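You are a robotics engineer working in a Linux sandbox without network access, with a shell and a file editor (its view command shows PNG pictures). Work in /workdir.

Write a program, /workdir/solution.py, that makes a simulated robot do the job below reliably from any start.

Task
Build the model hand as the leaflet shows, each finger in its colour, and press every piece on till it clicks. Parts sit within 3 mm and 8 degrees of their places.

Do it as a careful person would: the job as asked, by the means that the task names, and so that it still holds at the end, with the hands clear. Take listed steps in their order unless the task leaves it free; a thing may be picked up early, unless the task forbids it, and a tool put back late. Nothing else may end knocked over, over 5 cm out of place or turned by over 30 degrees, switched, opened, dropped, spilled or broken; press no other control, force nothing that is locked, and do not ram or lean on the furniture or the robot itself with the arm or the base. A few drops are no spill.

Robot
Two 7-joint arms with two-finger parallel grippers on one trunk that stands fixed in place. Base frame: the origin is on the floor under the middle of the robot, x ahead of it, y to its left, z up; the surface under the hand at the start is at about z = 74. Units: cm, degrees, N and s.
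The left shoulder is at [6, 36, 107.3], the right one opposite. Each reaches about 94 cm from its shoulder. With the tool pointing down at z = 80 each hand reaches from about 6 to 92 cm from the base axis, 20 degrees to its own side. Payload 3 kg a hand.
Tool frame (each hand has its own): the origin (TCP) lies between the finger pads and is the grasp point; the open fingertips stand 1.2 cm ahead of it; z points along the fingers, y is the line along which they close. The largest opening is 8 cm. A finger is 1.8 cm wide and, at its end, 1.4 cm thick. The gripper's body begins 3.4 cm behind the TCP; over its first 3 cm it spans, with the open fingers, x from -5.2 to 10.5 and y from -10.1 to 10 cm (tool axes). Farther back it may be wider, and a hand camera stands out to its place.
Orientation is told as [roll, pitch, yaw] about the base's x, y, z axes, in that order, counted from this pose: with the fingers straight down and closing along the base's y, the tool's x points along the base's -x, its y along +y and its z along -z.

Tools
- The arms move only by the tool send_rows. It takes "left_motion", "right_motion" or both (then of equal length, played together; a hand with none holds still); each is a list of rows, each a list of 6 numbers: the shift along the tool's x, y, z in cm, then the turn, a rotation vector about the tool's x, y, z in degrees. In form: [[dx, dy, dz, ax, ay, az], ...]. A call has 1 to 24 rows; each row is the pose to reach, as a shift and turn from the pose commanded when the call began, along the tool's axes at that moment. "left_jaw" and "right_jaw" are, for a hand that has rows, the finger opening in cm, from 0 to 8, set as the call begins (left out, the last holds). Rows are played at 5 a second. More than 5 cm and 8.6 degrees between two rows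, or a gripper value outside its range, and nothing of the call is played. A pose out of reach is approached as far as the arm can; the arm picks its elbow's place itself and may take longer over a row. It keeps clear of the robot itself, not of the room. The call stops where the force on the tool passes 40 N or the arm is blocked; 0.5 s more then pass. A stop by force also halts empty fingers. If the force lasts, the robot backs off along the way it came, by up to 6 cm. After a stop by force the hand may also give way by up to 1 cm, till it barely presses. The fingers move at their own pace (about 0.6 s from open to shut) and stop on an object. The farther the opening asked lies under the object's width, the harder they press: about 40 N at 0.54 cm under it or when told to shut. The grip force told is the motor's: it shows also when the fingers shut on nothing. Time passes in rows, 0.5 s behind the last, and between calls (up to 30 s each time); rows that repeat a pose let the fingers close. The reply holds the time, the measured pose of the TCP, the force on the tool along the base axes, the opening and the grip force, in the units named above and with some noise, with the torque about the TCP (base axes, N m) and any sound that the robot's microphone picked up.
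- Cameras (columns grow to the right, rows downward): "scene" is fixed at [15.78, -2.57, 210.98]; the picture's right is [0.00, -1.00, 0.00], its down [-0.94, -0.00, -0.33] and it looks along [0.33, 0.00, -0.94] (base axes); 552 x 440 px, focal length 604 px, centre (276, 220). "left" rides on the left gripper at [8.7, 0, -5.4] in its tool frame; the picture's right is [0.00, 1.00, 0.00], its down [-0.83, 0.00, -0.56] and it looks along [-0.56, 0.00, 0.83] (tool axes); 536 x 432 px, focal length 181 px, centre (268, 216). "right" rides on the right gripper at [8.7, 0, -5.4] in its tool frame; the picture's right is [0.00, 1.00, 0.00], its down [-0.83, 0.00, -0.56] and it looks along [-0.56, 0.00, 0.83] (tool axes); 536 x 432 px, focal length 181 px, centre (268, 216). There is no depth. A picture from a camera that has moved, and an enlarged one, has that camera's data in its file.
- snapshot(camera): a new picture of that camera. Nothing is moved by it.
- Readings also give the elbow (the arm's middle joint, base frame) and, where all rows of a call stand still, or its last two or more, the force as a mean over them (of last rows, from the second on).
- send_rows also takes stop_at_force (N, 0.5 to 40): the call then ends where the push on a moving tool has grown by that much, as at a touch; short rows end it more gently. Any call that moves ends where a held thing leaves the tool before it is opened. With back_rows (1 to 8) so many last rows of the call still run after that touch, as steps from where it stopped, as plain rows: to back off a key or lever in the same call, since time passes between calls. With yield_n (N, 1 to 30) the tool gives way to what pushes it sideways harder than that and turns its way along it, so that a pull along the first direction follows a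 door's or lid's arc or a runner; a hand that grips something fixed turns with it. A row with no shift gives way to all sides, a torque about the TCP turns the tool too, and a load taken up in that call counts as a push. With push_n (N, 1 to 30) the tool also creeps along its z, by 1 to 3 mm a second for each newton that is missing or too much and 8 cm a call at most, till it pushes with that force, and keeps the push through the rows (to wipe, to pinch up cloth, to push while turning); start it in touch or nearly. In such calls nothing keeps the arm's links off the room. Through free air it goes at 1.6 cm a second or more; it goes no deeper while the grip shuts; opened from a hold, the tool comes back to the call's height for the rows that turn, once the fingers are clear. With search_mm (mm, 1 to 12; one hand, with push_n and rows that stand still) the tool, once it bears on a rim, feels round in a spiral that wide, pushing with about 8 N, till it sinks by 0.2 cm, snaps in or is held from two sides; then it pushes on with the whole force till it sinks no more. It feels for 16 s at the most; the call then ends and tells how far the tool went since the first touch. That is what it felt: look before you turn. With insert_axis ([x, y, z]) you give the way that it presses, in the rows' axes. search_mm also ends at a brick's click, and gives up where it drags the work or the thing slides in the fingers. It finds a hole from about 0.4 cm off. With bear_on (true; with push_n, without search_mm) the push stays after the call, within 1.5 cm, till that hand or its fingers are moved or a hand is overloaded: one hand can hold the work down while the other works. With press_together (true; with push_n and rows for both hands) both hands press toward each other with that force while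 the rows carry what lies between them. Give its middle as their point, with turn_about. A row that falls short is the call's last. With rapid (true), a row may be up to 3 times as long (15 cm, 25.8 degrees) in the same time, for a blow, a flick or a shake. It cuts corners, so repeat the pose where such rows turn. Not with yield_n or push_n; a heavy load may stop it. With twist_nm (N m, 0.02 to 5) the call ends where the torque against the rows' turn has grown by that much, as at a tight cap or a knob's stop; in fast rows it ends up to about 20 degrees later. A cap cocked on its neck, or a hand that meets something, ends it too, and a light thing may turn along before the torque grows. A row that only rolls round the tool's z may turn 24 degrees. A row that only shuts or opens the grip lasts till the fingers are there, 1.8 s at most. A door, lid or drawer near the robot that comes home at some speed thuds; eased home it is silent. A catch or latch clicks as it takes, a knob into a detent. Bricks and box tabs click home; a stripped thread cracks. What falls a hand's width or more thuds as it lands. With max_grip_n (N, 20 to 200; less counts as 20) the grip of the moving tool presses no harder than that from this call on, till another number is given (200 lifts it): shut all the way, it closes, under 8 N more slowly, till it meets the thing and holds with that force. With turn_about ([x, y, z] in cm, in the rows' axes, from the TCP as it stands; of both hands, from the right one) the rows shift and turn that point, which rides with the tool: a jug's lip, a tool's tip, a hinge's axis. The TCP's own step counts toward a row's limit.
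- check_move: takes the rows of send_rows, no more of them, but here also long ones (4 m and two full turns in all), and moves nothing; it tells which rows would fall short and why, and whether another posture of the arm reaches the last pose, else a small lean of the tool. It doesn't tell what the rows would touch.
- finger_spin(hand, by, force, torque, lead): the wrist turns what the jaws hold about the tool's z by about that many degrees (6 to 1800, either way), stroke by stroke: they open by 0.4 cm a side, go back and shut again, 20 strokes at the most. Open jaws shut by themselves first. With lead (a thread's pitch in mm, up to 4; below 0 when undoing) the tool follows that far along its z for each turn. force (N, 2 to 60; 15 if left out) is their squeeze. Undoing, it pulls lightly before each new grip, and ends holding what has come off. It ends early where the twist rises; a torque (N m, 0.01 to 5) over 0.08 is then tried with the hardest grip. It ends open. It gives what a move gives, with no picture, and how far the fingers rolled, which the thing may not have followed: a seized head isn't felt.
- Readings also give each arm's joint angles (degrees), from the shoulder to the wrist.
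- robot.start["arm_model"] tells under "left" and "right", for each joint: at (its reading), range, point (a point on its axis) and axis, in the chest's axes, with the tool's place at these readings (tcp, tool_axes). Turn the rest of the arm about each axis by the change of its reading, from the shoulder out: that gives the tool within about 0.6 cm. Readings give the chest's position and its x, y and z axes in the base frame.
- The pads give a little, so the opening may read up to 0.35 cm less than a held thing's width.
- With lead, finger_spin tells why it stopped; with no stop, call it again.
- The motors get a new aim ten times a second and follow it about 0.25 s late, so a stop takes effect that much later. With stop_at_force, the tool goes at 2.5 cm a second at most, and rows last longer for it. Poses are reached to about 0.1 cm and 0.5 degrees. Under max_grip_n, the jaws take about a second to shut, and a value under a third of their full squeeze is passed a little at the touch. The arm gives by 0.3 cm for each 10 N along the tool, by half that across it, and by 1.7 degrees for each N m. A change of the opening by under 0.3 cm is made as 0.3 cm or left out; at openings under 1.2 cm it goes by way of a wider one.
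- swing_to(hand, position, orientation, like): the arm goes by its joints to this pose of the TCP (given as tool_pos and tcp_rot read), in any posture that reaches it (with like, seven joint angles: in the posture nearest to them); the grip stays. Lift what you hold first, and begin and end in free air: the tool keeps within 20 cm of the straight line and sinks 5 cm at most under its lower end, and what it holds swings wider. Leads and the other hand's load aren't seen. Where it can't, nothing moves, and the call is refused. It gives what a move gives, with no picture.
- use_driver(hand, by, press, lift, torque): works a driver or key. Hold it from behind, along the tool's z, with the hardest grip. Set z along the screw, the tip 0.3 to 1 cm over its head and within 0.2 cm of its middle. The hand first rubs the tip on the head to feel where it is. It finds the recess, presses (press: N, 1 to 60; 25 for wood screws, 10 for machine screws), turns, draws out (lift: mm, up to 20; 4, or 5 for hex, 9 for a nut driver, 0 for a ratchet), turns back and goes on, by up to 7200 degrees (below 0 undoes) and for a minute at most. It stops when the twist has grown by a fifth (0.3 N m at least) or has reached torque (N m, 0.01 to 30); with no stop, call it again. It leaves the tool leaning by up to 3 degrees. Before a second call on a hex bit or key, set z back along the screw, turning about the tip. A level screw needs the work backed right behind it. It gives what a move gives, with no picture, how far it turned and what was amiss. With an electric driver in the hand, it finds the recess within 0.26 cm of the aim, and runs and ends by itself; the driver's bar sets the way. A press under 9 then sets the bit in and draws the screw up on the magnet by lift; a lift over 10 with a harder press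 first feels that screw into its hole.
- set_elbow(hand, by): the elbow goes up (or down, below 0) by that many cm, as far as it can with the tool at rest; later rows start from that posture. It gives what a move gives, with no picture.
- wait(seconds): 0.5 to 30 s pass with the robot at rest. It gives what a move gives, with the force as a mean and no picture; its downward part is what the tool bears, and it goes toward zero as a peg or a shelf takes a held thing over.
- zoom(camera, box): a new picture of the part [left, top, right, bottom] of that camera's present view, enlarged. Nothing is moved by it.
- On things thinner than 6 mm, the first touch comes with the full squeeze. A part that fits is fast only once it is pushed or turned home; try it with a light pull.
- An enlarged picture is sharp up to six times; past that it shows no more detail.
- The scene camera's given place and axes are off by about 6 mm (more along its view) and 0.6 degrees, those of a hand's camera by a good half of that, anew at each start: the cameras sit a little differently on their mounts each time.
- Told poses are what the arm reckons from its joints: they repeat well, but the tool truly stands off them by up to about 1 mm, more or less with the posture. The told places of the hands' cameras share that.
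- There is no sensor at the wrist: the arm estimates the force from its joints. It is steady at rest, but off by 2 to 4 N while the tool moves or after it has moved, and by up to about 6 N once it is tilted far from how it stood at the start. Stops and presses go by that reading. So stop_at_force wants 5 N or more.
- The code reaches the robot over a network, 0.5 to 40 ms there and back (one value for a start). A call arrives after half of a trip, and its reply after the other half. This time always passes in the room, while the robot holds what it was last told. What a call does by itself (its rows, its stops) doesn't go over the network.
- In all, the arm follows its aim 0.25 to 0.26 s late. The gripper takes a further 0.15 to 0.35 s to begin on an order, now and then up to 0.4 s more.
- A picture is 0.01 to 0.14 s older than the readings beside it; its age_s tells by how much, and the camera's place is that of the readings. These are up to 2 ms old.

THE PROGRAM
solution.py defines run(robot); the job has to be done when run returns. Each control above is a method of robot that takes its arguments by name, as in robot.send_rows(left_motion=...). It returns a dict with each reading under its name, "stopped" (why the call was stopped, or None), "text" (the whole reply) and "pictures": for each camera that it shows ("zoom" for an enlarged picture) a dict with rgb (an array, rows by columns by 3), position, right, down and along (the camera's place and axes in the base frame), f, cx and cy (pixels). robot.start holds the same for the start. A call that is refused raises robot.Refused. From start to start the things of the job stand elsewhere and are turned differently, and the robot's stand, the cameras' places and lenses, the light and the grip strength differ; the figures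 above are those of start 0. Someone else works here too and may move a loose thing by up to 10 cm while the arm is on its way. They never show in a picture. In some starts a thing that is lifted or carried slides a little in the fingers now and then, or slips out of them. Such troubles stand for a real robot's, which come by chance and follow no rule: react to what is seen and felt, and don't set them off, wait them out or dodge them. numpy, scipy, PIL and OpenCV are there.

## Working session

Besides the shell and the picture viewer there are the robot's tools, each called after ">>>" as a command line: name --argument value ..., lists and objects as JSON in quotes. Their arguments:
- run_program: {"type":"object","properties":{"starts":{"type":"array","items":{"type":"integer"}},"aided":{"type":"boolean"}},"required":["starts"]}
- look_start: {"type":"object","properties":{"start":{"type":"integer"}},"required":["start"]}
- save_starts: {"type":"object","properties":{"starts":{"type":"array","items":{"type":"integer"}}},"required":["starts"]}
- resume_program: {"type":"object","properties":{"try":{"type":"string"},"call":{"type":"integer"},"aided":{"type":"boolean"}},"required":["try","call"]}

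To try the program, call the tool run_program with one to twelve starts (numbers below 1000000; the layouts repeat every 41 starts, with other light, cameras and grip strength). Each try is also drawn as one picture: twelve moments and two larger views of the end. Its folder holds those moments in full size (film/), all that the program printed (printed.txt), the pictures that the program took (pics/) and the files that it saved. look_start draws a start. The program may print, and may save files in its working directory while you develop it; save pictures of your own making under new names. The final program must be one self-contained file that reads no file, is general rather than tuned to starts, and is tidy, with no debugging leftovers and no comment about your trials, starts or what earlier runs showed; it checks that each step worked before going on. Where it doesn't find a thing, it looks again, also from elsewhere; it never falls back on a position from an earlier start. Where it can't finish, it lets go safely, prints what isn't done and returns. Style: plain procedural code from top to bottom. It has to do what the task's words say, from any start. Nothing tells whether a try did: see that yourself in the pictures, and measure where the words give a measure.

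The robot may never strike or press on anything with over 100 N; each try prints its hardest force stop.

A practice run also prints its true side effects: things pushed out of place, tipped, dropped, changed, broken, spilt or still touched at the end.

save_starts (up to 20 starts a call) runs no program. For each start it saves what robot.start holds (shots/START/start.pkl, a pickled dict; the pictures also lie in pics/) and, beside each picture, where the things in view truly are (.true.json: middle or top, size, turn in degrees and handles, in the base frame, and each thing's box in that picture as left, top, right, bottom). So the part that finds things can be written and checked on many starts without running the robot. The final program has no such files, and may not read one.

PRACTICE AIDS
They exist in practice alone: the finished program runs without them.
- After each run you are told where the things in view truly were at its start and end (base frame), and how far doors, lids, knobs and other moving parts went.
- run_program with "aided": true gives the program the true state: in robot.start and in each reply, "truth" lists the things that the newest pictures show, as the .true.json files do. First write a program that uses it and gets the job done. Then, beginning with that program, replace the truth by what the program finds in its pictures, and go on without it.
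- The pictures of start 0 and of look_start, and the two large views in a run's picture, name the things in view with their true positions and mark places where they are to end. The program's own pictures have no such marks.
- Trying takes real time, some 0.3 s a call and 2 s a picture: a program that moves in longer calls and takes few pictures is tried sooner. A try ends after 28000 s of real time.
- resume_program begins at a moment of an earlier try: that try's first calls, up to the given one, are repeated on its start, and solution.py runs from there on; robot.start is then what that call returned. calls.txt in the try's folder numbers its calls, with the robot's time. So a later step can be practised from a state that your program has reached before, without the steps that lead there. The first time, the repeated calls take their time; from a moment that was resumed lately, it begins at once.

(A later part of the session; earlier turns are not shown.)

```bash
cd /workdir; ls; ls dev tmp runs | head -150; wc -l dev/p*.py
```

```text
dev
pics
runs
scenes
shots
solution.py
start0
tmp
dev:
build.py
debug.py
lib.py
p1_models.py
p2_see.py
p3_find.py
p4_plan.py
p5_move.py
p6_look.py
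p7_job.py

runs:
002_start1
005_start0
006_start0
007_start0
008_start0
009_start8
010_start8
011_start2
012_start2
013_start0
014_start0
014_start1
014_start12
014_start14
014_start18
014_start24
014_start3
014_start30
014_start31
014_start5
014_start7
014_start8
015_start8
016_start8
017_start8
018_start8
019_start8
020_start8
021_start8
022_start8
023_start8
024_start8
025_start8
026_start8
027_start2
027_start4
028_start0
028_start12
028_start36
029_start42
030_start47
030_start50
030_start51
030_start52
030_start54
030_start56
030_start57
030_start58
030_start60
030_start61
030_start62
030_start63
031_start64
031_start66
031_start67
031_start68
031_start69
031_start70
031_start73
031_start74
031_start75
031_start76
031_start78
031_start79
032_start80
032_start81
033_start82
034_start95
035_start91
036_start118
037_start112
037_start159
037_start96
038_start223
038_start227
038_start228
038_start236
038_start238
038_start242

tmp:
a.png
a1.txt
a2.txt
all.sh
all1.txt
all2.txt
b.png
base.py
cal.pkl
cal.py
col.py
dev_bak_038
dg.py
e.py
e1.py
e10.py
e11.py
e2.py
e3.py
e4.py
e5.py
e6.py
e7.py
e8.py
e9.py
ed.py
f1.txt
f2.txt
fake.py
far.py
fin.py
h14.png
h18.png
h9.png
i0.txt
i1.txt
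ip.py
iv.py
kin.py
lg.sh
m.py
m0.png
m0.txt
m1.png
m1.txt
mg.py
mg0.txt
mg1.txt
mg2.py
mkscenes.py
mont.py
o1.txt
o2.txt
o3.txt
o4.txt
o5.txt
  179 dev/p1_models.py
  208 dev/p2_see.py
  269 dev/p3_find.py
  391 dev/p4_plan.py
  205 dev/p5_move.py
  204 dev/p6_look.py
  313 dev/p7_job.py
 1769 total
```

```bash
cd /workdir; cat dev/p7*.py
```

```text
# ---------------------------------------------------------------- handling parts

def pick(job, name, plan):
    """Grips a part as planned and lifts it a little."""
    hand, T = plan['hand'], plan['tool']
    arm = job[hand]
    rest(job, OTHER[hand])
    jaws(job, hand, plan['opening'])
    above = 2.5 if name in PIECES else 4.5
    travel(job, hand, T, above)
    settle(job, hand, raised(T, above))
    short = feel(job, hand, T, 12)
    if short < 0.35:
        jaws(job, hand, 0)
    log('picked', name, short, arm['gap'], plan['width'])  # dbg
    if short >= 0.35 or not 1.2 < arm['gap'] < plan['width'] + 0.4:
        jaws(job, hand, plan['opening'])
        move(job, hand, raised(arm['tool'], 5))
        raise Trouble('the fingers met something on the way down' if short >= 0.35 else 'the fingers shut without it')
    grip = np.linalg.inv(T) @ job['things'].pop(name)
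    if name in PIECES:
        centre, squared = middle(name, grip), grip[:3, 2] * ((1, 0, 1) if abs(grip[1, 2]) < 0.7 else (0, 1, 0))
        grip = shift(centre[0], 0, centre[2]) @ turning(grip[:3, 2], squared) @ shift(*-centre) @ grip
    elif name == 'palm' and abs(grip[1, 1]) > 0.7:
        grip = turning(grip[:3, 1], (0, np.sign(grip[1, 1]), 0)) @ grip
        grip[1, 3] = 0
    miss = (np.linalg.inv(arm['tool']) @ T)[:3, 3]
    arm['load'], arm['grip'] = name, shift(miss[0], 0, miss[2]) @ grip
    move(job, hand, raised(arm['tool'], 3))
    draw_in(job, hand)


def drag_palm(job, hand):
    """Slides the lying palm to a better place, with the shut fingertips pressed on its face."""
    arm, path = job[hand], plan_drag(job, hand)
    log('drag', path and (path[0][:3, 3], path[-1][:3, 3], describe(path[0]), len(path)))  # dbg
    if path is None:
        raise Trouble('it is out of reach')
    jaws(job, hand, 0)
    travel(job, hand, path[0], 2)
    feel(job, hand, raised(path[0], -0.6), 7)
    start = arm['tool']
    slide = [shift(*(T - path[0])[:3, 3]) @ start for T in path]
    send(job, hand, slide + slide[-1:], push_n=10, insert_axis=(-start[2, :3]).tolist())
    job['things']['palm'] = shift(*(arm['tool'] - start)[:2, 3]) @ job['things']['palm']
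    move(job, hand, raised(arm['tool'], 4))


def fetch(job, name):
    """Looks at a part from close by and picks it up; gives the hand that holds it."""
    looked = None
    for _ in range(8):
        point = middle(name, job['things'][name])
        cost, plan = plan_grip(job, name, SIDE)
        if cost > 500:
            cost, plan = plan_grip(job, name, SIDE, 1400)
        log('plan', name, cost, plan and (plan['hand'], describe(plan['tool']), plan['opening']))  # dbg
        job['trying'] = [plan] if plan else []
        hand = plan['hand'] if plan else 'left' if point[1] > 0 else 'right'
        if not (looked and np.linalg.norm(looked[1] - point) < 3 and (looked[0] == hand or plan is None)):
            looked = hand, point
            inspect(job, name, hand, plan['tool'] if plan else overlook(job, hand, point))
        elif name == 'palm' and cost > 500 and job['things'][name][2, 2] < 0.7:
            drag_palm(job, hand)
            looked = None
        elif plan is None:
            raise Trouble('there is no way to grip it')
        else:
            pick(job, name, plan)
            job['trying'] = []
            return hand
    raise Trouble('it is not where it was seen')


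def let_go(job, hand, pose):
    """Opens the fingers, leaving the load at this pose, and lifts them clear."""
    arm = job[hand]
    job['things'][arm['load']], arm['load'] = pose, None
    jaws(job, hand, arm['gap'] + 1.3)
    move(job, hand, raised(arm['tool'], 5))


def put_down(job, hand, T):
    """Sets the load on the table with the tool at the pose T, or higher if the load has slid down."""
    arm = job[hand]
    travel(job, hand, T, 2.5)
    settle(job, hand, raised(T, 2.5))
    for force in (8, 14):
        feel(job, hand, raised(T, -0.05 if arm['load'] in PIECES else -0.5), force)
        short = arm['tool'][2, 3] - T[2, 3]
        if short < 0.4:
            break
    if short > 2:
        move(job, hand, raised(T, 5))
        raise Trouble('something is in the way where it should be put down')
    let_go(job, hand, raised(arm['tool'], -short) @ arm['grip'])


def set_aside(job, hand):
    """Lays what this hand holds on a free spot."""
    if job[hand]['load']:
        rest(job, OTHER[hand])
        cost, T = plan_aside(job, hand)
        log('aside', job[hand]['load'], cost, T is not None and (T[:3, 3], describe(T)))  # dbg
        if T is None:
            raise Trouble('there is no free spot to lay it on')
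        put_down(job, hand, T)


def hand_over(job, giver):
    """Passes the palm from the hand that holds its thumb to the other, which takes it by its faces; gives the hand that has it then."""
    taker, arm = OTHER[giver], job[giver]
    plans = plan_handover(job, giver)
    log('handover', len(plans), plans and (plans[0][0][:3, 3], lean_and_yaw(plans[0][0]), lean_and_yaw(plans[0][1])))  # dbg
    if not plans:
        return giver
    give, take = plans[0]
    travel(job, giver, give)
    settle(job, giver, give)
    jaws(job, taker, 6)
    travel(job, taker, take @ shift(z=-7))
    settle(job, taker, take @ shift(z=-7))
    if feel(job, taker, take, 12) < 0.6:
        jaws(job, taker, 0)
    log('taken', job[taker]['gap'])  # dbg
    if not 2.0 < job[taker]['gap'] < 2.8:
        jaws(job, taker, 6)
        move(job, taker, take @ shift(z=-8))
        raise Trouble("the other hand didn't get hold of it")
    job[taker].update(load='palm', grip=np.linalg.inv(take) @ give @ arm['grip'])
    arm['load'] = None
    jaws(job, giver, 3.6)
    move(job, giver, arm['tool'] @ shift(z=-8))
    rest(job, giver)
    return taker


def sight_peg(job, name, view, across, radius):
    """Corrects the stand's place along a level direction across this view, by the model's outline round the place of a part.
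    Gives the view set level with the model, or None if the model doesn't show there."""
    seat = places(np.eye(4))[name][:3, 3]
    parts = [(np.linalg.norm(part - seat, axis=1).min(), part) for parts in model_looks(job).values() for part in parts]
    spread = np.r_[0.5 * abs(across[:2]) + 0.01, 0.3, 0.01, 0.01, 0.01]
    around, close = ({'any': [part for distance, part in parts if distance < limit]} for limit in (radius, 1.3))
    quality, rough = max((fit(shift(*(off * across)) @ job['site'], around, [view], spread) for off in (0, -0.6, 0.6)), key=lambda found: found[0])
    seen = fit(rough, close, [view], spread / 4, (0.15, 0.1, 0.1))[1]
    error = (seen - job['site'])[:3, 3]
    keep('stand', [view], job['site'], seen, around)  # dbg
    log('sight', quality, error, (seen - rough)[:3, 3], show(with_things(job, {'stand': seen}), 'stand'))  # dbg
    if quality < 0.22 or np.linalg.norm(error) > 1.2:
        return None
    note_stand(job, shift(*(across * (across @ error))) @ job['site'])
    return dict(view, eye=view['eye'] + (job['site'] - seen)[:3, 3])


def line_up(job, hand, T):
    """Holds the part over its place and measures it against the model: across the fingers with
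    this hand's camera, along them with the other's. Gives the tool pose that seats it, or None."""
    arm, other = job[hand], OTHER[hand]
    name = arm['load']
    height, half = (2.2, 7) if name in PIECES else (4.0, 13)
    point = apply(places(job['site'])[name], (0, 0, 2.3))
    travel(job, hand, T, height + 3)
    sight_peg(job, name, look(job, hand, point - (0, 0, 3), half, placed(arm['tool'] @ arm['grip'], SHAPES[name])), T[:3, 1], half)
    station = plan_watch(job, other, name, T)[1]
    eye = apply(station, MOUNT[:3, 3])
    jaws(job, other, 8)
    travel(job, other, station)
    for _ in range(3):
        move(job, hand, raised(T, height))
        near_finger = min(placed(arm['tool'], finger_shape(arm['gap'] - 0.2, 0.1)), key=lambda part: np.linalg.norm(part.mean(0) - eye))
        view = sight_peg(job, name, look(job, other, point, half, [near_finger]), unit(np.cross(point - eye, (0, 0, 1))), 0.75 * half)
        if view is None:
            raise Trouble('the stand has moved')
        before = arm['grip']
        measure_grip(job, hand, view, [0.4, 0.02, 0.4, 0.3, 5, 0.3])
        T = plan_seat(job, hand, name, arm['grip'], T)[1]
        if T is None or (apart(before, arm['grip'])[0] < 0.6 and apart(before, arm['grip'])[1] < 6):
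            break
        travel(job, hand, T, height + 3)
    return T


def push_home(job, hand, T):
    """Lowers the held part over its peg, a little to one side after another while it bears on the peg's top, and pushes. True if it clicks."""
    arm = job[hand]
    clear = 1.25 if arm['load'] in PIECES else 1.75
    for along, across in ((0, 0), (0, 1), (0, -1), (1, 0), (-1, 0), (0, 2), (0, -2), (1, 1.3), (-1, -1.3), (1, -1.3), (-1, 1.3)):
        seat = shift(*(0.17 * (along * np.cross(T[:3, 1], (0, 0, 1)) + across * T[:3, 1]))) @ T
        lifted = raised(arm['tool'], max(0, T[2, 3] + clear - arm['tool'][2, 3]))
        follow(job, hand, between(arm['tool'], lifted) + between(lifted, raised(seat, clear)) + [raised(seat, clear)])
        heard = send(job, hand, [raised(seat, height) for height in np.arange(clear - 0.2, -0.7, -0.2)], stop_at_force=12)['text']
        log('lowered', along, across, (arm['tool'] - T)[:3, 3])  # dbg
        height = arm['tool'][2, 3] - T[2, 3]
        if 'snap' in heard or height < 0.65:
            break
    for force in (22, 30) if 'snap' in heard or -0.35 < height < 0.65 else ():
        heard += send(job, hand, [arm['tool']] * 8, push_n=force, insert_axis=(-T[2, :3]).tolist())['text']
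        if 'snap' in heard:
            break
    log('pressed', arm['load'], describe(T), (arm['tool'] - T)[:3, 3], 'snap' in heard)  # dbg
    return 'snap' in heard


def press_on(job, hand, most):
    """Presses the held part into its place till it clicks; False if with this grip it takes more than the most effort."""
    arm = job[hand]
    name, T = arm['load'], None
    for _ in range(2):
        cost, T = plan_seat(job, hand, name, arm['grip'], T)
        log('seat', name, cost, T is not None and describe(T))  # dbg
        T = line_up(job, hand, T) if cost < most else None
        if T is None:
            return False
        if push_home(job, hand, T):
            job['built'].append(name)
            let_go(job, hand, places(job['site'])[name])
            return True
        move(job, hand, raised(arm['tool'], 3))
    raise Trouble("it doesn't click home")


# ---------------------------------------------------------------- the job

def clear_site(job):
    """Lays aside the pieces that the finished model would cover or keep the hands from."""
    for name in PIECES:
        if name in job['things']:
            future = with_things(job, {'model': job['site']})
            covered = clearance(apply(job['things'][name], CLOUDS[name]), job['site'], solids(STAND_BASE)) < 1
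            if (covered or plan_grip(future, name, SIDE)[0] > 400) and plan_grip(job, name, SIDE)[0] < (np.inf if covered else 400):
                set_aside(job, fetch(job, name))


def place_stand(job):
    """Turns the stand's thick peg toward the robot, on a site that both hands reach from all sides."""
    plan = plan_grip(job, 'stand', SIDE)[1]
    if plan is None:
        raise Trouble('there is no way to grip it')
    cost, site = plan_site(job, plan['hand'], np.linalg.inv(plan['tool']) @ job['things']['stand'])
    log('site', cost, site is not None and site[:2, 3])  # dbg
    if site is None:
        raise Trouble('there is no free site for it')
    job['site'] = site
    clear_site(job)
    hand = fetch(job, 'stand')
    put_down(job, hand, site @ np.linalg.inv(job[hand]['grip']))
    note_stand(job, job['things']['stand'])
    clear_site(job)


def add_part(job, name):
    """Fetches a part and presses it on; if the first grip won't do for that, it is laid down and taken anew."""
    for most in (140, 250, 600, 600):
        hand = fetch(job, name)
        if name == 'palm' and abs(job[hand]['grip'][1, 1]) < 0.7:
            hand = hand_over(job, hand)
        if press_on(job, hand, most):
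            return
        set_aside(job, hand)
    raise Trouble("no grip on it will do")


def label(name):
    return name if isinstance(name, str) else ' '.join(name)


def do_step(job, name):
    """One step of the leaflet. After any trouble the hands are emptied and the table is looked over again."""
    for attempt in range(7):
        try:
            if attempt or name not in job['things']:
                for hand in SIDE:
                    set_aside(job, hand)
                survey(job)
            if name not in job['things']:
                raise Trouble("it doesn't show on the table")
            if name == 'stand':
                place_stand(job)
            elif name not in job['built']:
                add_part(job, name)
            return True
        except (Trouble, job['robot'].Refused) as trouble:
            print(f'{label(name)}: {trouble}')
            job['failed'] += job.pop('trying', [])
            log('TROUBLE', name, trouble)  # dbg
            stop_here(job)  # dbg
    return False


def run(robot):
    robot = recorder(robot)  # dbg
    job = {'robot': robot, 'things': {}, 'built': [], 'failed': [], 'surveys': 0, 'edges': {'left': 52}}
    for hand, side in SIDE.items():
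        first = robot.start['pictures'][hand]
        job[hand] = {'side': side, 'shoulder': np.add(robot.start['chest position'], (6, 36 * side, 0)), 'first': first,
                     'bias': tool_of(first)[:3, 3] - robot.start[hand + '_tool_pos'], 'load': None, 'grip': None}
        job[hand]['resting'] = limbs_at(job[hand], posture(job[hand], rest_pose(hand))[1])
    note(job, robot.start)
    job = resumed(job)  # dbg
    steps = ['stand', 'palm', *PIECES]
    steps = steps_left(job, steps)  # dbg
    while steps and do_step(job, steps[0]):
        steps.pop(0)
        checkpoint(job, steps)  # dbg
    for action, hand in itertools.product((set_aside, rest), SIDE):
        try:
            action(job, hand)
        except (Trouble, robot.Refused) as trouble:
            print(f'{hand} hand: {trouble}')
    print('Not done: ' + ', '.join(map(label, steps)) if steps else 'The model hand is built.')
```

```bash
cd /workdir; cat dev/p1*.py dev/p2*.py
```

```text
"""Builds the model hand: palm on the stand, then thumb, knuckles, middle joints and tips.

Units are cm and degrees. A pose is a 4 x 4 matrix, a shape a list of convex
parts (arrays of corners), and a cloud an array of points on surfaces.
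"""
import itertools

import cv2
import numpy as np
from scipy import ndimage
from scipy.optimize import linear_sum_assignment
from scipy.spatial import ConvexHull, cKDTree
from scipy.spatial.distance import cdist
from scipy.spatial.transform import Rotation

# ---------------------------------------------------------------- the kit

TABLE = 74.0
SIDE = {'left': 1, 'right': -1}
OTHER = {'left': 'right', 'right': 'left'}

# (colour, kind): radius, length of the body, radius of the peg on top; in the leaflet's order.
PIECES = {
    ('red', 'knuckle'): (1.10, 3.0, 0.375), ('red', 'tip'): (1.00, 3.0, 0),
    ('orange', 'knuckle'): (0.98, 3.6, 0.375), ('yellow', 'knuckle'): (0.98, 4.0, 0.375),
    ('green', 'knuckle'): (0.98, 3.7, 0.375), ('blue', 'knuckle'): (0.93, 3.0, 0.375),
    ('orange', 'middle'): (0.90, 2.3, 0.3), ('yellow', 'middle'): (0.90, 2.6, 0.3),
    ('green', 'middle'): (0.90, 2.4, 0.3), ('blue', 'middle'): (0.85, 2.0, 0.3),
    ('orange', 'tip'): (0.83, 2.4, 0), ('yellow', 'tip'): (0.83, 2.5, 0),
    ('green', 'tip'): (0.83, 2.4, 0), ('blue', 'tip'): (0.78, 2.2, 0),
}
PEG = 0.9
# The palm's frame: origin under the wrist, x from the thumb to the little finger, z up.
PALM_PEGS = {'red': (-6.8, 3.6), 'orange': (-3.45, 8.3), 'yellow': (-1.15, 8.6),
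             'green': (1.15, 8.3), 'blue': (3.45, 7.6)}
PALM_FACES = [
    [(-2.4, 0), (2.45, 0), (3.9, 1.8), (4.25, 2.55), (4.6, 7.6), (-4.6, 7.6), (-4.6, 0.75)],
    [(-4.5, 0.7), (-7.7, 2.5), (-7.9, 2.75), (-8.0, 3.6), (-4.5, 3.6)],
    [(-5.4, 3.55), (-4.6, 4.6), (-4.0, 4.6), (-4.0, 3.55)],
    [(-4.6, 7.0), (-4.6, 8.3), (2.3, 8.3), (2.3, 7.0)],
    [(-2.3, 8.0), (-2.3, 8.6), (0, 8.6), (0, 8.0)],
]
PALM_MIDDLE = np.array([-0.7, 0, 4.5])
STUMP_TOP = 6.2


# ---------------------------------------------------------------- poses and shapes

def unit(v):
    return np.asarray(v, float) / np.linalg.norm(v)


def heading(v):
    return np.degrees(np.arctan2(v[1], v[0]))


def wrap(angle):
    return (angle + 180) % 360 - 180


def shift(x=0.0, y=0.0, z=0.0):
    T = np.eye(4)
    T[:3, 3] = x, y, z
    return T


def turn(x=0.0, y=0.0, z=0.0):
    """The pose that turns by this rotation vector."""
    T = np.eye(4)
    T[:3, :3] = cv2.Rodrigues(np.radians([x, y, z], dtype=float))[0]
    return T


def turn_of(T):
    return Rotation.from_matrix(T[:3, :3]).as_rotvec(degrees=True)


def turning(a, b):
    """The smallest turn that takes the direction a to b."""
    return turn(*Rotation.align_vectors(b, a)[0].as_rotvec(degrees=True))


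def apart(a, b):
    """The distance and the angle between two poses."""
    return np.linalg.norm(a[:3, 3] - b[:3, 3]), np.linalg.norm(turn_of(np.linalg.inv(a) @ b))


def apply(T, points):
    return np.asarray(points) @ T[:3, :3].T + T[:3, 3]


def placed(T, shape):
    return [apply(T, part) for part in shape]


def lowest(T, parts):
    return apply(T, np.vstack(parts))[:, 2].min()


def raised(T, by):
    return shift(z=by) @ T


DOWN = turn(y=180)


def tool_pose(point, yaw, pitch=0.0):
    """Fingers closing level; with pitch > 0 they point along yaw, the camera underneath."""
    return shift(*point) @ turn(z=yaw) @ turn(y=-pitch) @ DOWN


def box(x0, x1, y0, y1, z0, z1):
    return np.array([(x, y, z) for x in (x0, x1) for y in (y0, y1) for z in (z0, z1)], float)


def turned(profile, x=0.0, y=0.0):
    """A round convex part with an upright axis, from its (height, radius) profile."""
    a = np.radians(np.arange(0, 360, 18))
    return np.vstack([np.c_[x + r * np.cos(a), y + r * np.sin(a), z + 0 * a] for z, r in profile])


def peg(x, z, radius, length=PEG):
    return turned([(z - 0.3, radius), (z + length - 0.1, radius), (z + length, radius - 0.1)], x)


def piece_shape(radius, length, peg_radius):
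    """A finger piece, its socket at the origin and its axis along z."""
    foot = [(0, 0.87 * radius), (0.2, radius)]
    if not peg_radius:
        dome = [(length - radius + radius * np.sin(a), radius * np.cos(a)) for a in np.radians(range(0, 91, 15))]
        return [turned(foot + dome)]
    waist = length / 2
    return [turned(foot + [(waist + 0.05, 0.9 * radius)]),
            turned([(waist - 0.05, 0.9 * radius), (length - 0.4, radius), (length, 0.85 * radius)]),
            peg(0, length, peg_radius)]


SHAPES = {name: piece_shape(*sizes) for name, sizes in PIECES.items()}
SHAPES['palm'] = ([np.array([(x, y, z) for x, z in face for y in (-1.2, 1.2)]) for face in PALM_FACES]
                  + [peg(x, z, 0.45) for x, z in PALM_PEGS.values()])
# The stand has the palm's axes: the thick peg is on the thumb's side, at -x.
STAND_BASE = [box(-7, 7, -5, 5, 0, 2)]
STUMP = [np.vstack([turned([(2, 1)]) * (3.0, 2.1, 1), turned([(STUMP_TOP, 1)]) * (2.4, 1.5, 1)]),
         peg(-1, STUMP_TOP, 0.6, 1.4), peg(1, STUMP_TOP, 0.4, 1.4)]
SHAPES['stand'] = STAND_BASE + STUMP
# What else stands on the table: two dowel boards, the palm's rack and the leaflet on its easel.
for name, half, pins in (('long board', 10.5, (-7.5, -2.5, 2.5, 7.5)), ('short board', 8.0, (-5, 0, 5))):
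    SHAPES[name] = [box(-half, half, -5.25, 5.25, 0, 0.9)] + [peg(x, 0.9, 0.3) + (0, y, 0) for x in pins for y in (-2.8, 2.8)]
SHAPES['rack'] = [box(-4.8, 4.8, -3.5, 3.5, 0, 0.8), box(-4.5, 4.5, 1.3, 2.1, 0, 3.2), box(-4.5, 4.5, -2.1, -1.3, 0, 3.2)]
SHAPES['leaflet'] = [np.vstack([box(0, 19, -21, 21, 0, 0), box(12.5, 15.5, -21, 21, 27, 27)])]


def places(stand):
    """Where each part belongs with the stand at this pose."""
    found = {'stand': stand, 'palm': stand @ shift(z=STUMP_TOP)}
    tops = {colour: found['palm'] @ shift(x, 0, z) for colour, (x, z) in PALM_PEGS.items()}
    for name, (_, length, _) in PIECES.items():
        found[name] = tops[name[0]]
        tops[name[0]] = found[name] @ shift(z=length)
    return found


SHAPES['model'] = [part for name, T in places(np.eye(4)).items() for part in placed(T, SHAPES[name])]


def finger_shape(gap, sweep=0.0):
    """Both fingers in the tool frame; sweep adds the room that each crosses as it shuts."""
    inner, outer = gap / 2 - sweep, gap / 2
    finger = np.vstack([box(-0.9, 0.9, inner, outer + 1.4, 1.2, 1.2), box(-1.05, 1.05, inner, outer + 2.6, -3.4, -3.4)])
    return [finger, finger * (1, -1, 1)]


GRIPPER_BODY = [box(-1.9, 1.9, -10.1, 10.1, -9.5, -3.4), box(-5.2, -1.9, -1.6, 1.6, -8.5, -5.0),
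                box(7.5, 11.0, -1.8, 1.8, -8.7, -5.1), box(1.9, 9.0, -1.2, 1.2, -10.5, -7.0),
                box(-4.4, 4.4, -4.4, 4.4, -16.0, -10.5)]
# The dark pads at the widest opening, and the camera's nominal mount, in the tool frame.
PAD = np.array([(0.74, 5.0, 1.08), (0.71, 4, 1.11), (-0.56, 4, 1.12), (-0.85, 4, 0.59), (-0.85, 4, -0.55),
                (-0.86, 4.85, -0.55), (0.74, 5.0, -0.49)])
MOUNT = shift(8.651, 0, -5.323) @ turn(y=-34.22) @ turn(z=90)


# ---------------------------------------------------------------- pictures

# Colour sectors about the table's own colour: from, to (degrees) and the least saturation.
HUES = {'red': (-22, 45, 0.45), 'orange': (-69, -22, 0.58), 'yellow': (-110, -69, 0.58),
        'green': (-200, -110, 0.40), 'blue': (80, 160, 0.48)}
BLUR = 1.0
COOL = np.array([-0.45, 0.89], np.float32)


def project(view, points):
    """Pixel places and depths of points."""
    p = (points - view['eye']) @ view['axes'].T
    depth = np.maximum(p[..., 2], 0.5)
    return view['centre'] + view['f'] * p[..., :2] / depth[..., None], depth


def on_level(view, pixels, z):
    """Where the rays through these pixels meet the level z."""
    pixels = np.asarray(pixels, float)
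    rays = np.concatenate([(pixels - view['centre']) / view['f'], np.ones_like(pixels[..., :1])], -1) @ view['axes']
    return view['eye'] + rays * (z - view['eye'][2]) / np.minimum(rays[..., 2:], -0.02)


def sample(image, pixels, outside=0):
    pixels = np.asarray(pixels, np.float32)
    return cv2.remap(image, pixels[..., 0], pixels[..., 1], cv2.INTER_LINEAR, borderValue=outside)


def silhouette(view, parts):
    mask = np.zeros(view['light'].shape, np.uint8)
    for part in parts:
        corners = np.clip(project(view, part)[0], -3e4, 3e4) * 16
        cv2.fillConvexPoly(mask, cv2.convexHull(corners.astype(np.int32)), 1, shift=4)
    return mask


def tool_of(picture):
    """The pose of the tool whose camera took this picture."""
    told = shift(*picture['position'])
    told[:3, :3] = np.c_[picture['right'], picture['down'], picture['along']]
    return told @ np.linalg.inv(MOUNT)


def make_view(picture, gap, camera, hiding=()):
    """A hand camera's picture: its corrected place, its colours against the table's, and what the gripper and these parts leave open."""
    tool = tool_of(picture)
    lens = tool @ camera['mount']
    colour = np.log(cv2.GaussianBlur(picture['rgb'].astype(np.float32), (0, 0), 0.8) + 6)
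    view = {'tool': tool, 'eye': lens[:3, 3], 'axes': lens[:3, :3].T, 'f': picture['f'],
            'centre': np.array([picture['cx'], picture['cy']]) - 0.5, 'light': colour.mean(2),
            'chroma': colour[..., [0, 2]] - colour[..., [1]] - camera['table'], 'scores': {}}
    view['rgb'] = picture['rgb']  # dbg
    gripper = silhouette(view, placed(tool, finger_shape(gap) + GRIPPER_BODY[:1]) + list(hiding))
    view['open'] = (cv2.distanceTransform(1 - gripper, cv2.DIST_L2, 3) > view['f'] / 200).astype(np.float32)
    return view


def hide(views, parts):
    """Marks what these parts cover in the views as telling nothing."""
    for view in views:
        view['open'] = view['open'] * (cv2.distanceTransform(1 - silhouette(view, parts), cv2.DIST_L2, 3) > view['f'] / 40)
        view['scores'] = {}


def against_table(view):
    """Per pixel: its whiteness, and its coolness and brightness over those of the table round it, which sun and shade tint."""
    both = np.dstack([view['chroma'] @ COOL, view['light']])
    few = both[::8, ::8]
    plain = ((np.linalg.norm(view['chroma'], axis=2) < 0.24) & (view['open'] > 0))[::8, ::8]
    usual = np.median(few[plain], 0) if plain.sum() > 50 else np.array([0, np.median(few[..., 1])], np.float32)
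    white = (both - usual) @ np.array([1, 0.25], np.float32)
    plain &= abs(white[::8, ::8]) < 0.1
    half = max(6, int(13 / 8 * view['f'] / max(15, view['eye'][2] - TABLE)))
    ground = np.zeros((9, 11, 2), np.float32)
    for i, j in np.ndindex(9, 11):
        window = np.s_[max(0, 6 * i + 3 - half):6 * i + 3 + half, max(0, 6 * j + 3 - half):6 * j + 3 + half]
        ground[i, j] = np.median(few[window][plain[window]], 0) if plain[window].sum() > 10 else usual
    return white, *np.moveaxis(both - cv2.resize(ground, both.shape[1::-1]), 2, 0)


def colour_scores(view, colour):
    """Per pixel: how much it has this colour (above 0 if it has), and whether it tells anything (0 or 1)."""
    scores = view['scores']
    if colour in HUES and colour not in scores:
        red, blue = view['chroma'][..., 0], view['chroma'][..., 1]
        first, last, least = HUES[colour]
        inside = (np.degrees(np.arctan2(blue, red)) - first) % 360 < last - first
        scores[colour] = np.where(inside, np.clip((np.hypot(red, blue) - least) / 0.2, -1, 1), -1), view['open']
    elif colour == 'any':
        scores.setdefault(colour, (np.dstack([view['light'], 1.5 * view['chroma']]) / np.float32(0.15), view['open']))
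    elif colour not in scores:
        coloured = np.max([colour_scores(view, hue)[0] for hue in HUES], 0) > 0
        white, cool, light = against_table(view)
        grey = (cool - 0.1 * np.clip(light, -1.2, 0.5) - 0.1) / 0.05
        wood = (-cool - 0.12 * np.clip(light, -0.4, 0.6) - 0.15) / 0.08
        white = (white - 0.07) / 0.04
        for key, score, covered in (('grey', grey, coloured), ('white', white, coloured), ('wood', wood, coloured | (grey > 1))):
            scores[key] = np.clip(score, -2, 6 if key == 'grey' else 1), view['open'] * (1 - cv2.dilate(covered.astype(np.uint8), np.ones((5, 5))))
    return scores[colour]


def outline(view, parts, count=160):
    """Points along the silhouette of these parts, with their outward directions in the picture."""
    starts, ends = [], []
    for part in parts:
        hull = part[cv2.convexHull(project(view, part)[0].astype(np.float32), returnPoints=False)[:, 0]]
        starts.append(hull)
        ends.append(np.roll(hull, -1, 0))
    starts, ends = np.vstack(starts), np.vstack(ends)
    runs = project(view, ends)[0] - project(view, starts)[0]
    lengths = np.linalg.norm(runs, axis=1) + 1e-9
    total = np.cumsum(lengths)
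    along = np.arange(0.3, total[-1], max(1.5, total[-1] / count / len(parts) ** 0.5))
    i = np.searchsorted(total, along)
    points = ends[i] + (starts[i] - ends[i]) * ((total[i] - along) / lengths[i])[:, None]
    normals = runs[i][:, ::-1] * (1, -1) / lengths[i][:, None]
    if len(parts) > 1 and len(points):
        free = sample(silhouette(view, parts), [project(view, points)[0] + 2 * normals])[0] == 0
        points, normals = points[free], normals[free]
    return points, normals


def edge_offsets(view, colour, pixels, normals, reach):
    """How far along each normal the colour ends, or for 'any' changes (pixels); how clearly; and whether the place shows."""
    step = max(0.5, reach / 24)
    width = int(round(max(2.5, 0.2 * reach) / step))
    count = int(round(reach / step)) + width
    offsets = step * np.arange(-count, count + 1)
    lines = pixels[:, None] + offsets[:, None] * normals[:, None]
    score, known = (sample(image, lines) for image in colour_scores(view, colour))
    drop = -ndimage.correlate1d(score, np.sign(np.arange(-width, width + 1)) / width, axis=1)
    drop = np.linalg.norm(drop, axis=2) if colour == 'any' else drop
    known = ndimage.minimum_filter1d(known, 2 * width + 1, axis=1) > 0.5
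    peaks = known & (drop >= ndimage.maximum_filter1d(drop, 3, axis=1)) & (abs(offsets) <= reach)
    rows = np.arange(len(pixels))
    best = np.clip(np.argmax(peaks * np.minimum(drop, 4) * np.exp(-(offsets / reach) ** 2), 1), 1, 2 * count - 1)
    before, at, after = (drop[rows, best + k] for k in (-1, 0, 1))
    fine = np.clip((after - before) / np.maximum(2 * (2 * at - before - after), 1e-6), -0.5, 0.5)
    return offsets[best] + step * fine, np.clip(1.5 * at - 0.5, 0, 1) * peaks[rows, best], known[:, count]


def filling(T, shapes, views):
    """How far the shapes are filled with their colour in these views, from -1 to 1."""
    good = shown = 0.0
    for colour, parts in shapes.items():
        for view in views:
            mask = cv2.erode(silhouette(view, placed(T, parts)), np.ones((3, 3))) > 0
            score, known = colour_scores(view, colour)
            good += (np.clip(2 * score[mask], -1, 1) * known[mask]).sum()
            shown += known[mask].sum()
    return good / max(shown, 10.0)


def fit(T, shapes, views, spread, reaches=(0.8, 0.5, 0.3, 0.2, 0.1, 0.1)):
    """Moves the pose T till the outlines of shapes {colour: parts} lie on the edges in the views.

    spread is how far T may be off: cm along and degrees about the base's axes. Each view may
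    also be off sideways a little, the more the farther away, and blur may move all its edges in
    or out. Gives the fit's quality (0 to 1) and the pose.
    """
    middle = np.vstack([part for parts in shapes.values() for part in parts]).mean(0)
    play = [0.03 + 0.008 * max(0, np.linalg.norm(view['eye'] - apply(T, middle)) - 10) for view in views]
    prior = np.r_[spread[:3], np.radians(spread[3:]), np.ravel([(side, side, BLUR) for side in play])] ** -2.0
    gone = np.zeros(len(prior))
    eased = views
    for reach in reaches:
        centre = apply(T, middle)
        normal, pull = np.diag(prior), -prior * gone
        met, shown = 0.0, 1e-9
        for k, view in enumerate(eased):
            for colour, parts in shapes.items():
                points, normals = outline(view, placed(T, parts))
                if len(points) < 4:
                    continue
                pixels, depth = project(view, points)
                pixel = depth.mean() / view['f']
                offsets, sure, known = edge_offsets(view, colour, pixels, normals, max(3.0, reach / pixel))
                errors = (offsets - gone[8 + 3 * k]) * depth / view['f']
                slant = (normals * (pixels - view['centre'])).sum(1) / view['f']
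                push = normals @ view['axes'][:2] - slant[:, None] * view['axes'][2]
                J = np.zeros((len(points), len(prior)))
                J[:, :6] = np.c_[push, np.cross(points - centre, push)]
                J[:, 6 + 3 * k:9 + 3 * k] = np.c_[normals, depth / view['f']]
                weight = sure / (1 + (errors / max(0.4 * reach, pixel)) ** 2) * 40 / max(40, len(points))
                weight /= (0.015 + pixel + 0.1 * reach) ** 2
                normal += J.T @ (J * weight[:, None])
                pull += J.T @ (errors * weight)
                met += np.mean(sure * known * np.exp(-(errors / max(0.5 * reach, 0.05 + pixel)) ** 2)) / pixel
                shown += (0.7 * known.mean() + 0.3) / pixel
        step = np.linalg.solve(normal, pull)
        gone += step
        T = shift(*(centre + step[:3])) @ turn(*np.degrees(step[3:6])) @ shift(*-centre) @ T
        slips = gone[6:].reshape(-1, 3)[:, :2]
        eased = [dict(view, eye=view['eye'] - slip @ view['axes'][:2]) for view, slip in zip(views, slips)]
    return met / shown * (1 if 'any' in shapes else np.clip(0.4 + filling(T, shapes, eased), 0, 1)), T


def true_mount(view):
    """Where the camera sits on the gripper, from its view of the open pads; None if they don't show clearly."""
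    pads = {'pad': [PAD, PAD * (1, -1, 1)]}
    light = view['light']
    dark = np.percentile(light[silhouette(view, placed(view['tool'], pads['pad'])) > 0], 20)
    score = np.clip(((dark + np.median(light)) / 2 + 0.1 - light) / 0.2, -1, 1).astype(np.float32)
    view['scores']['pad'] = score, np.ones_like(score)
    quality, seen = fit(view['tool'], pads, [view], [1, 1, 1, 0.4, 0.4, 0.4], (1.0, 0.8, 0.5, 0.3, 0.2, 0.1, 0.1))
    return np.linalg.inv(seen) @ view['tool'] @ MOUNT if quality > 0.4 else None
```

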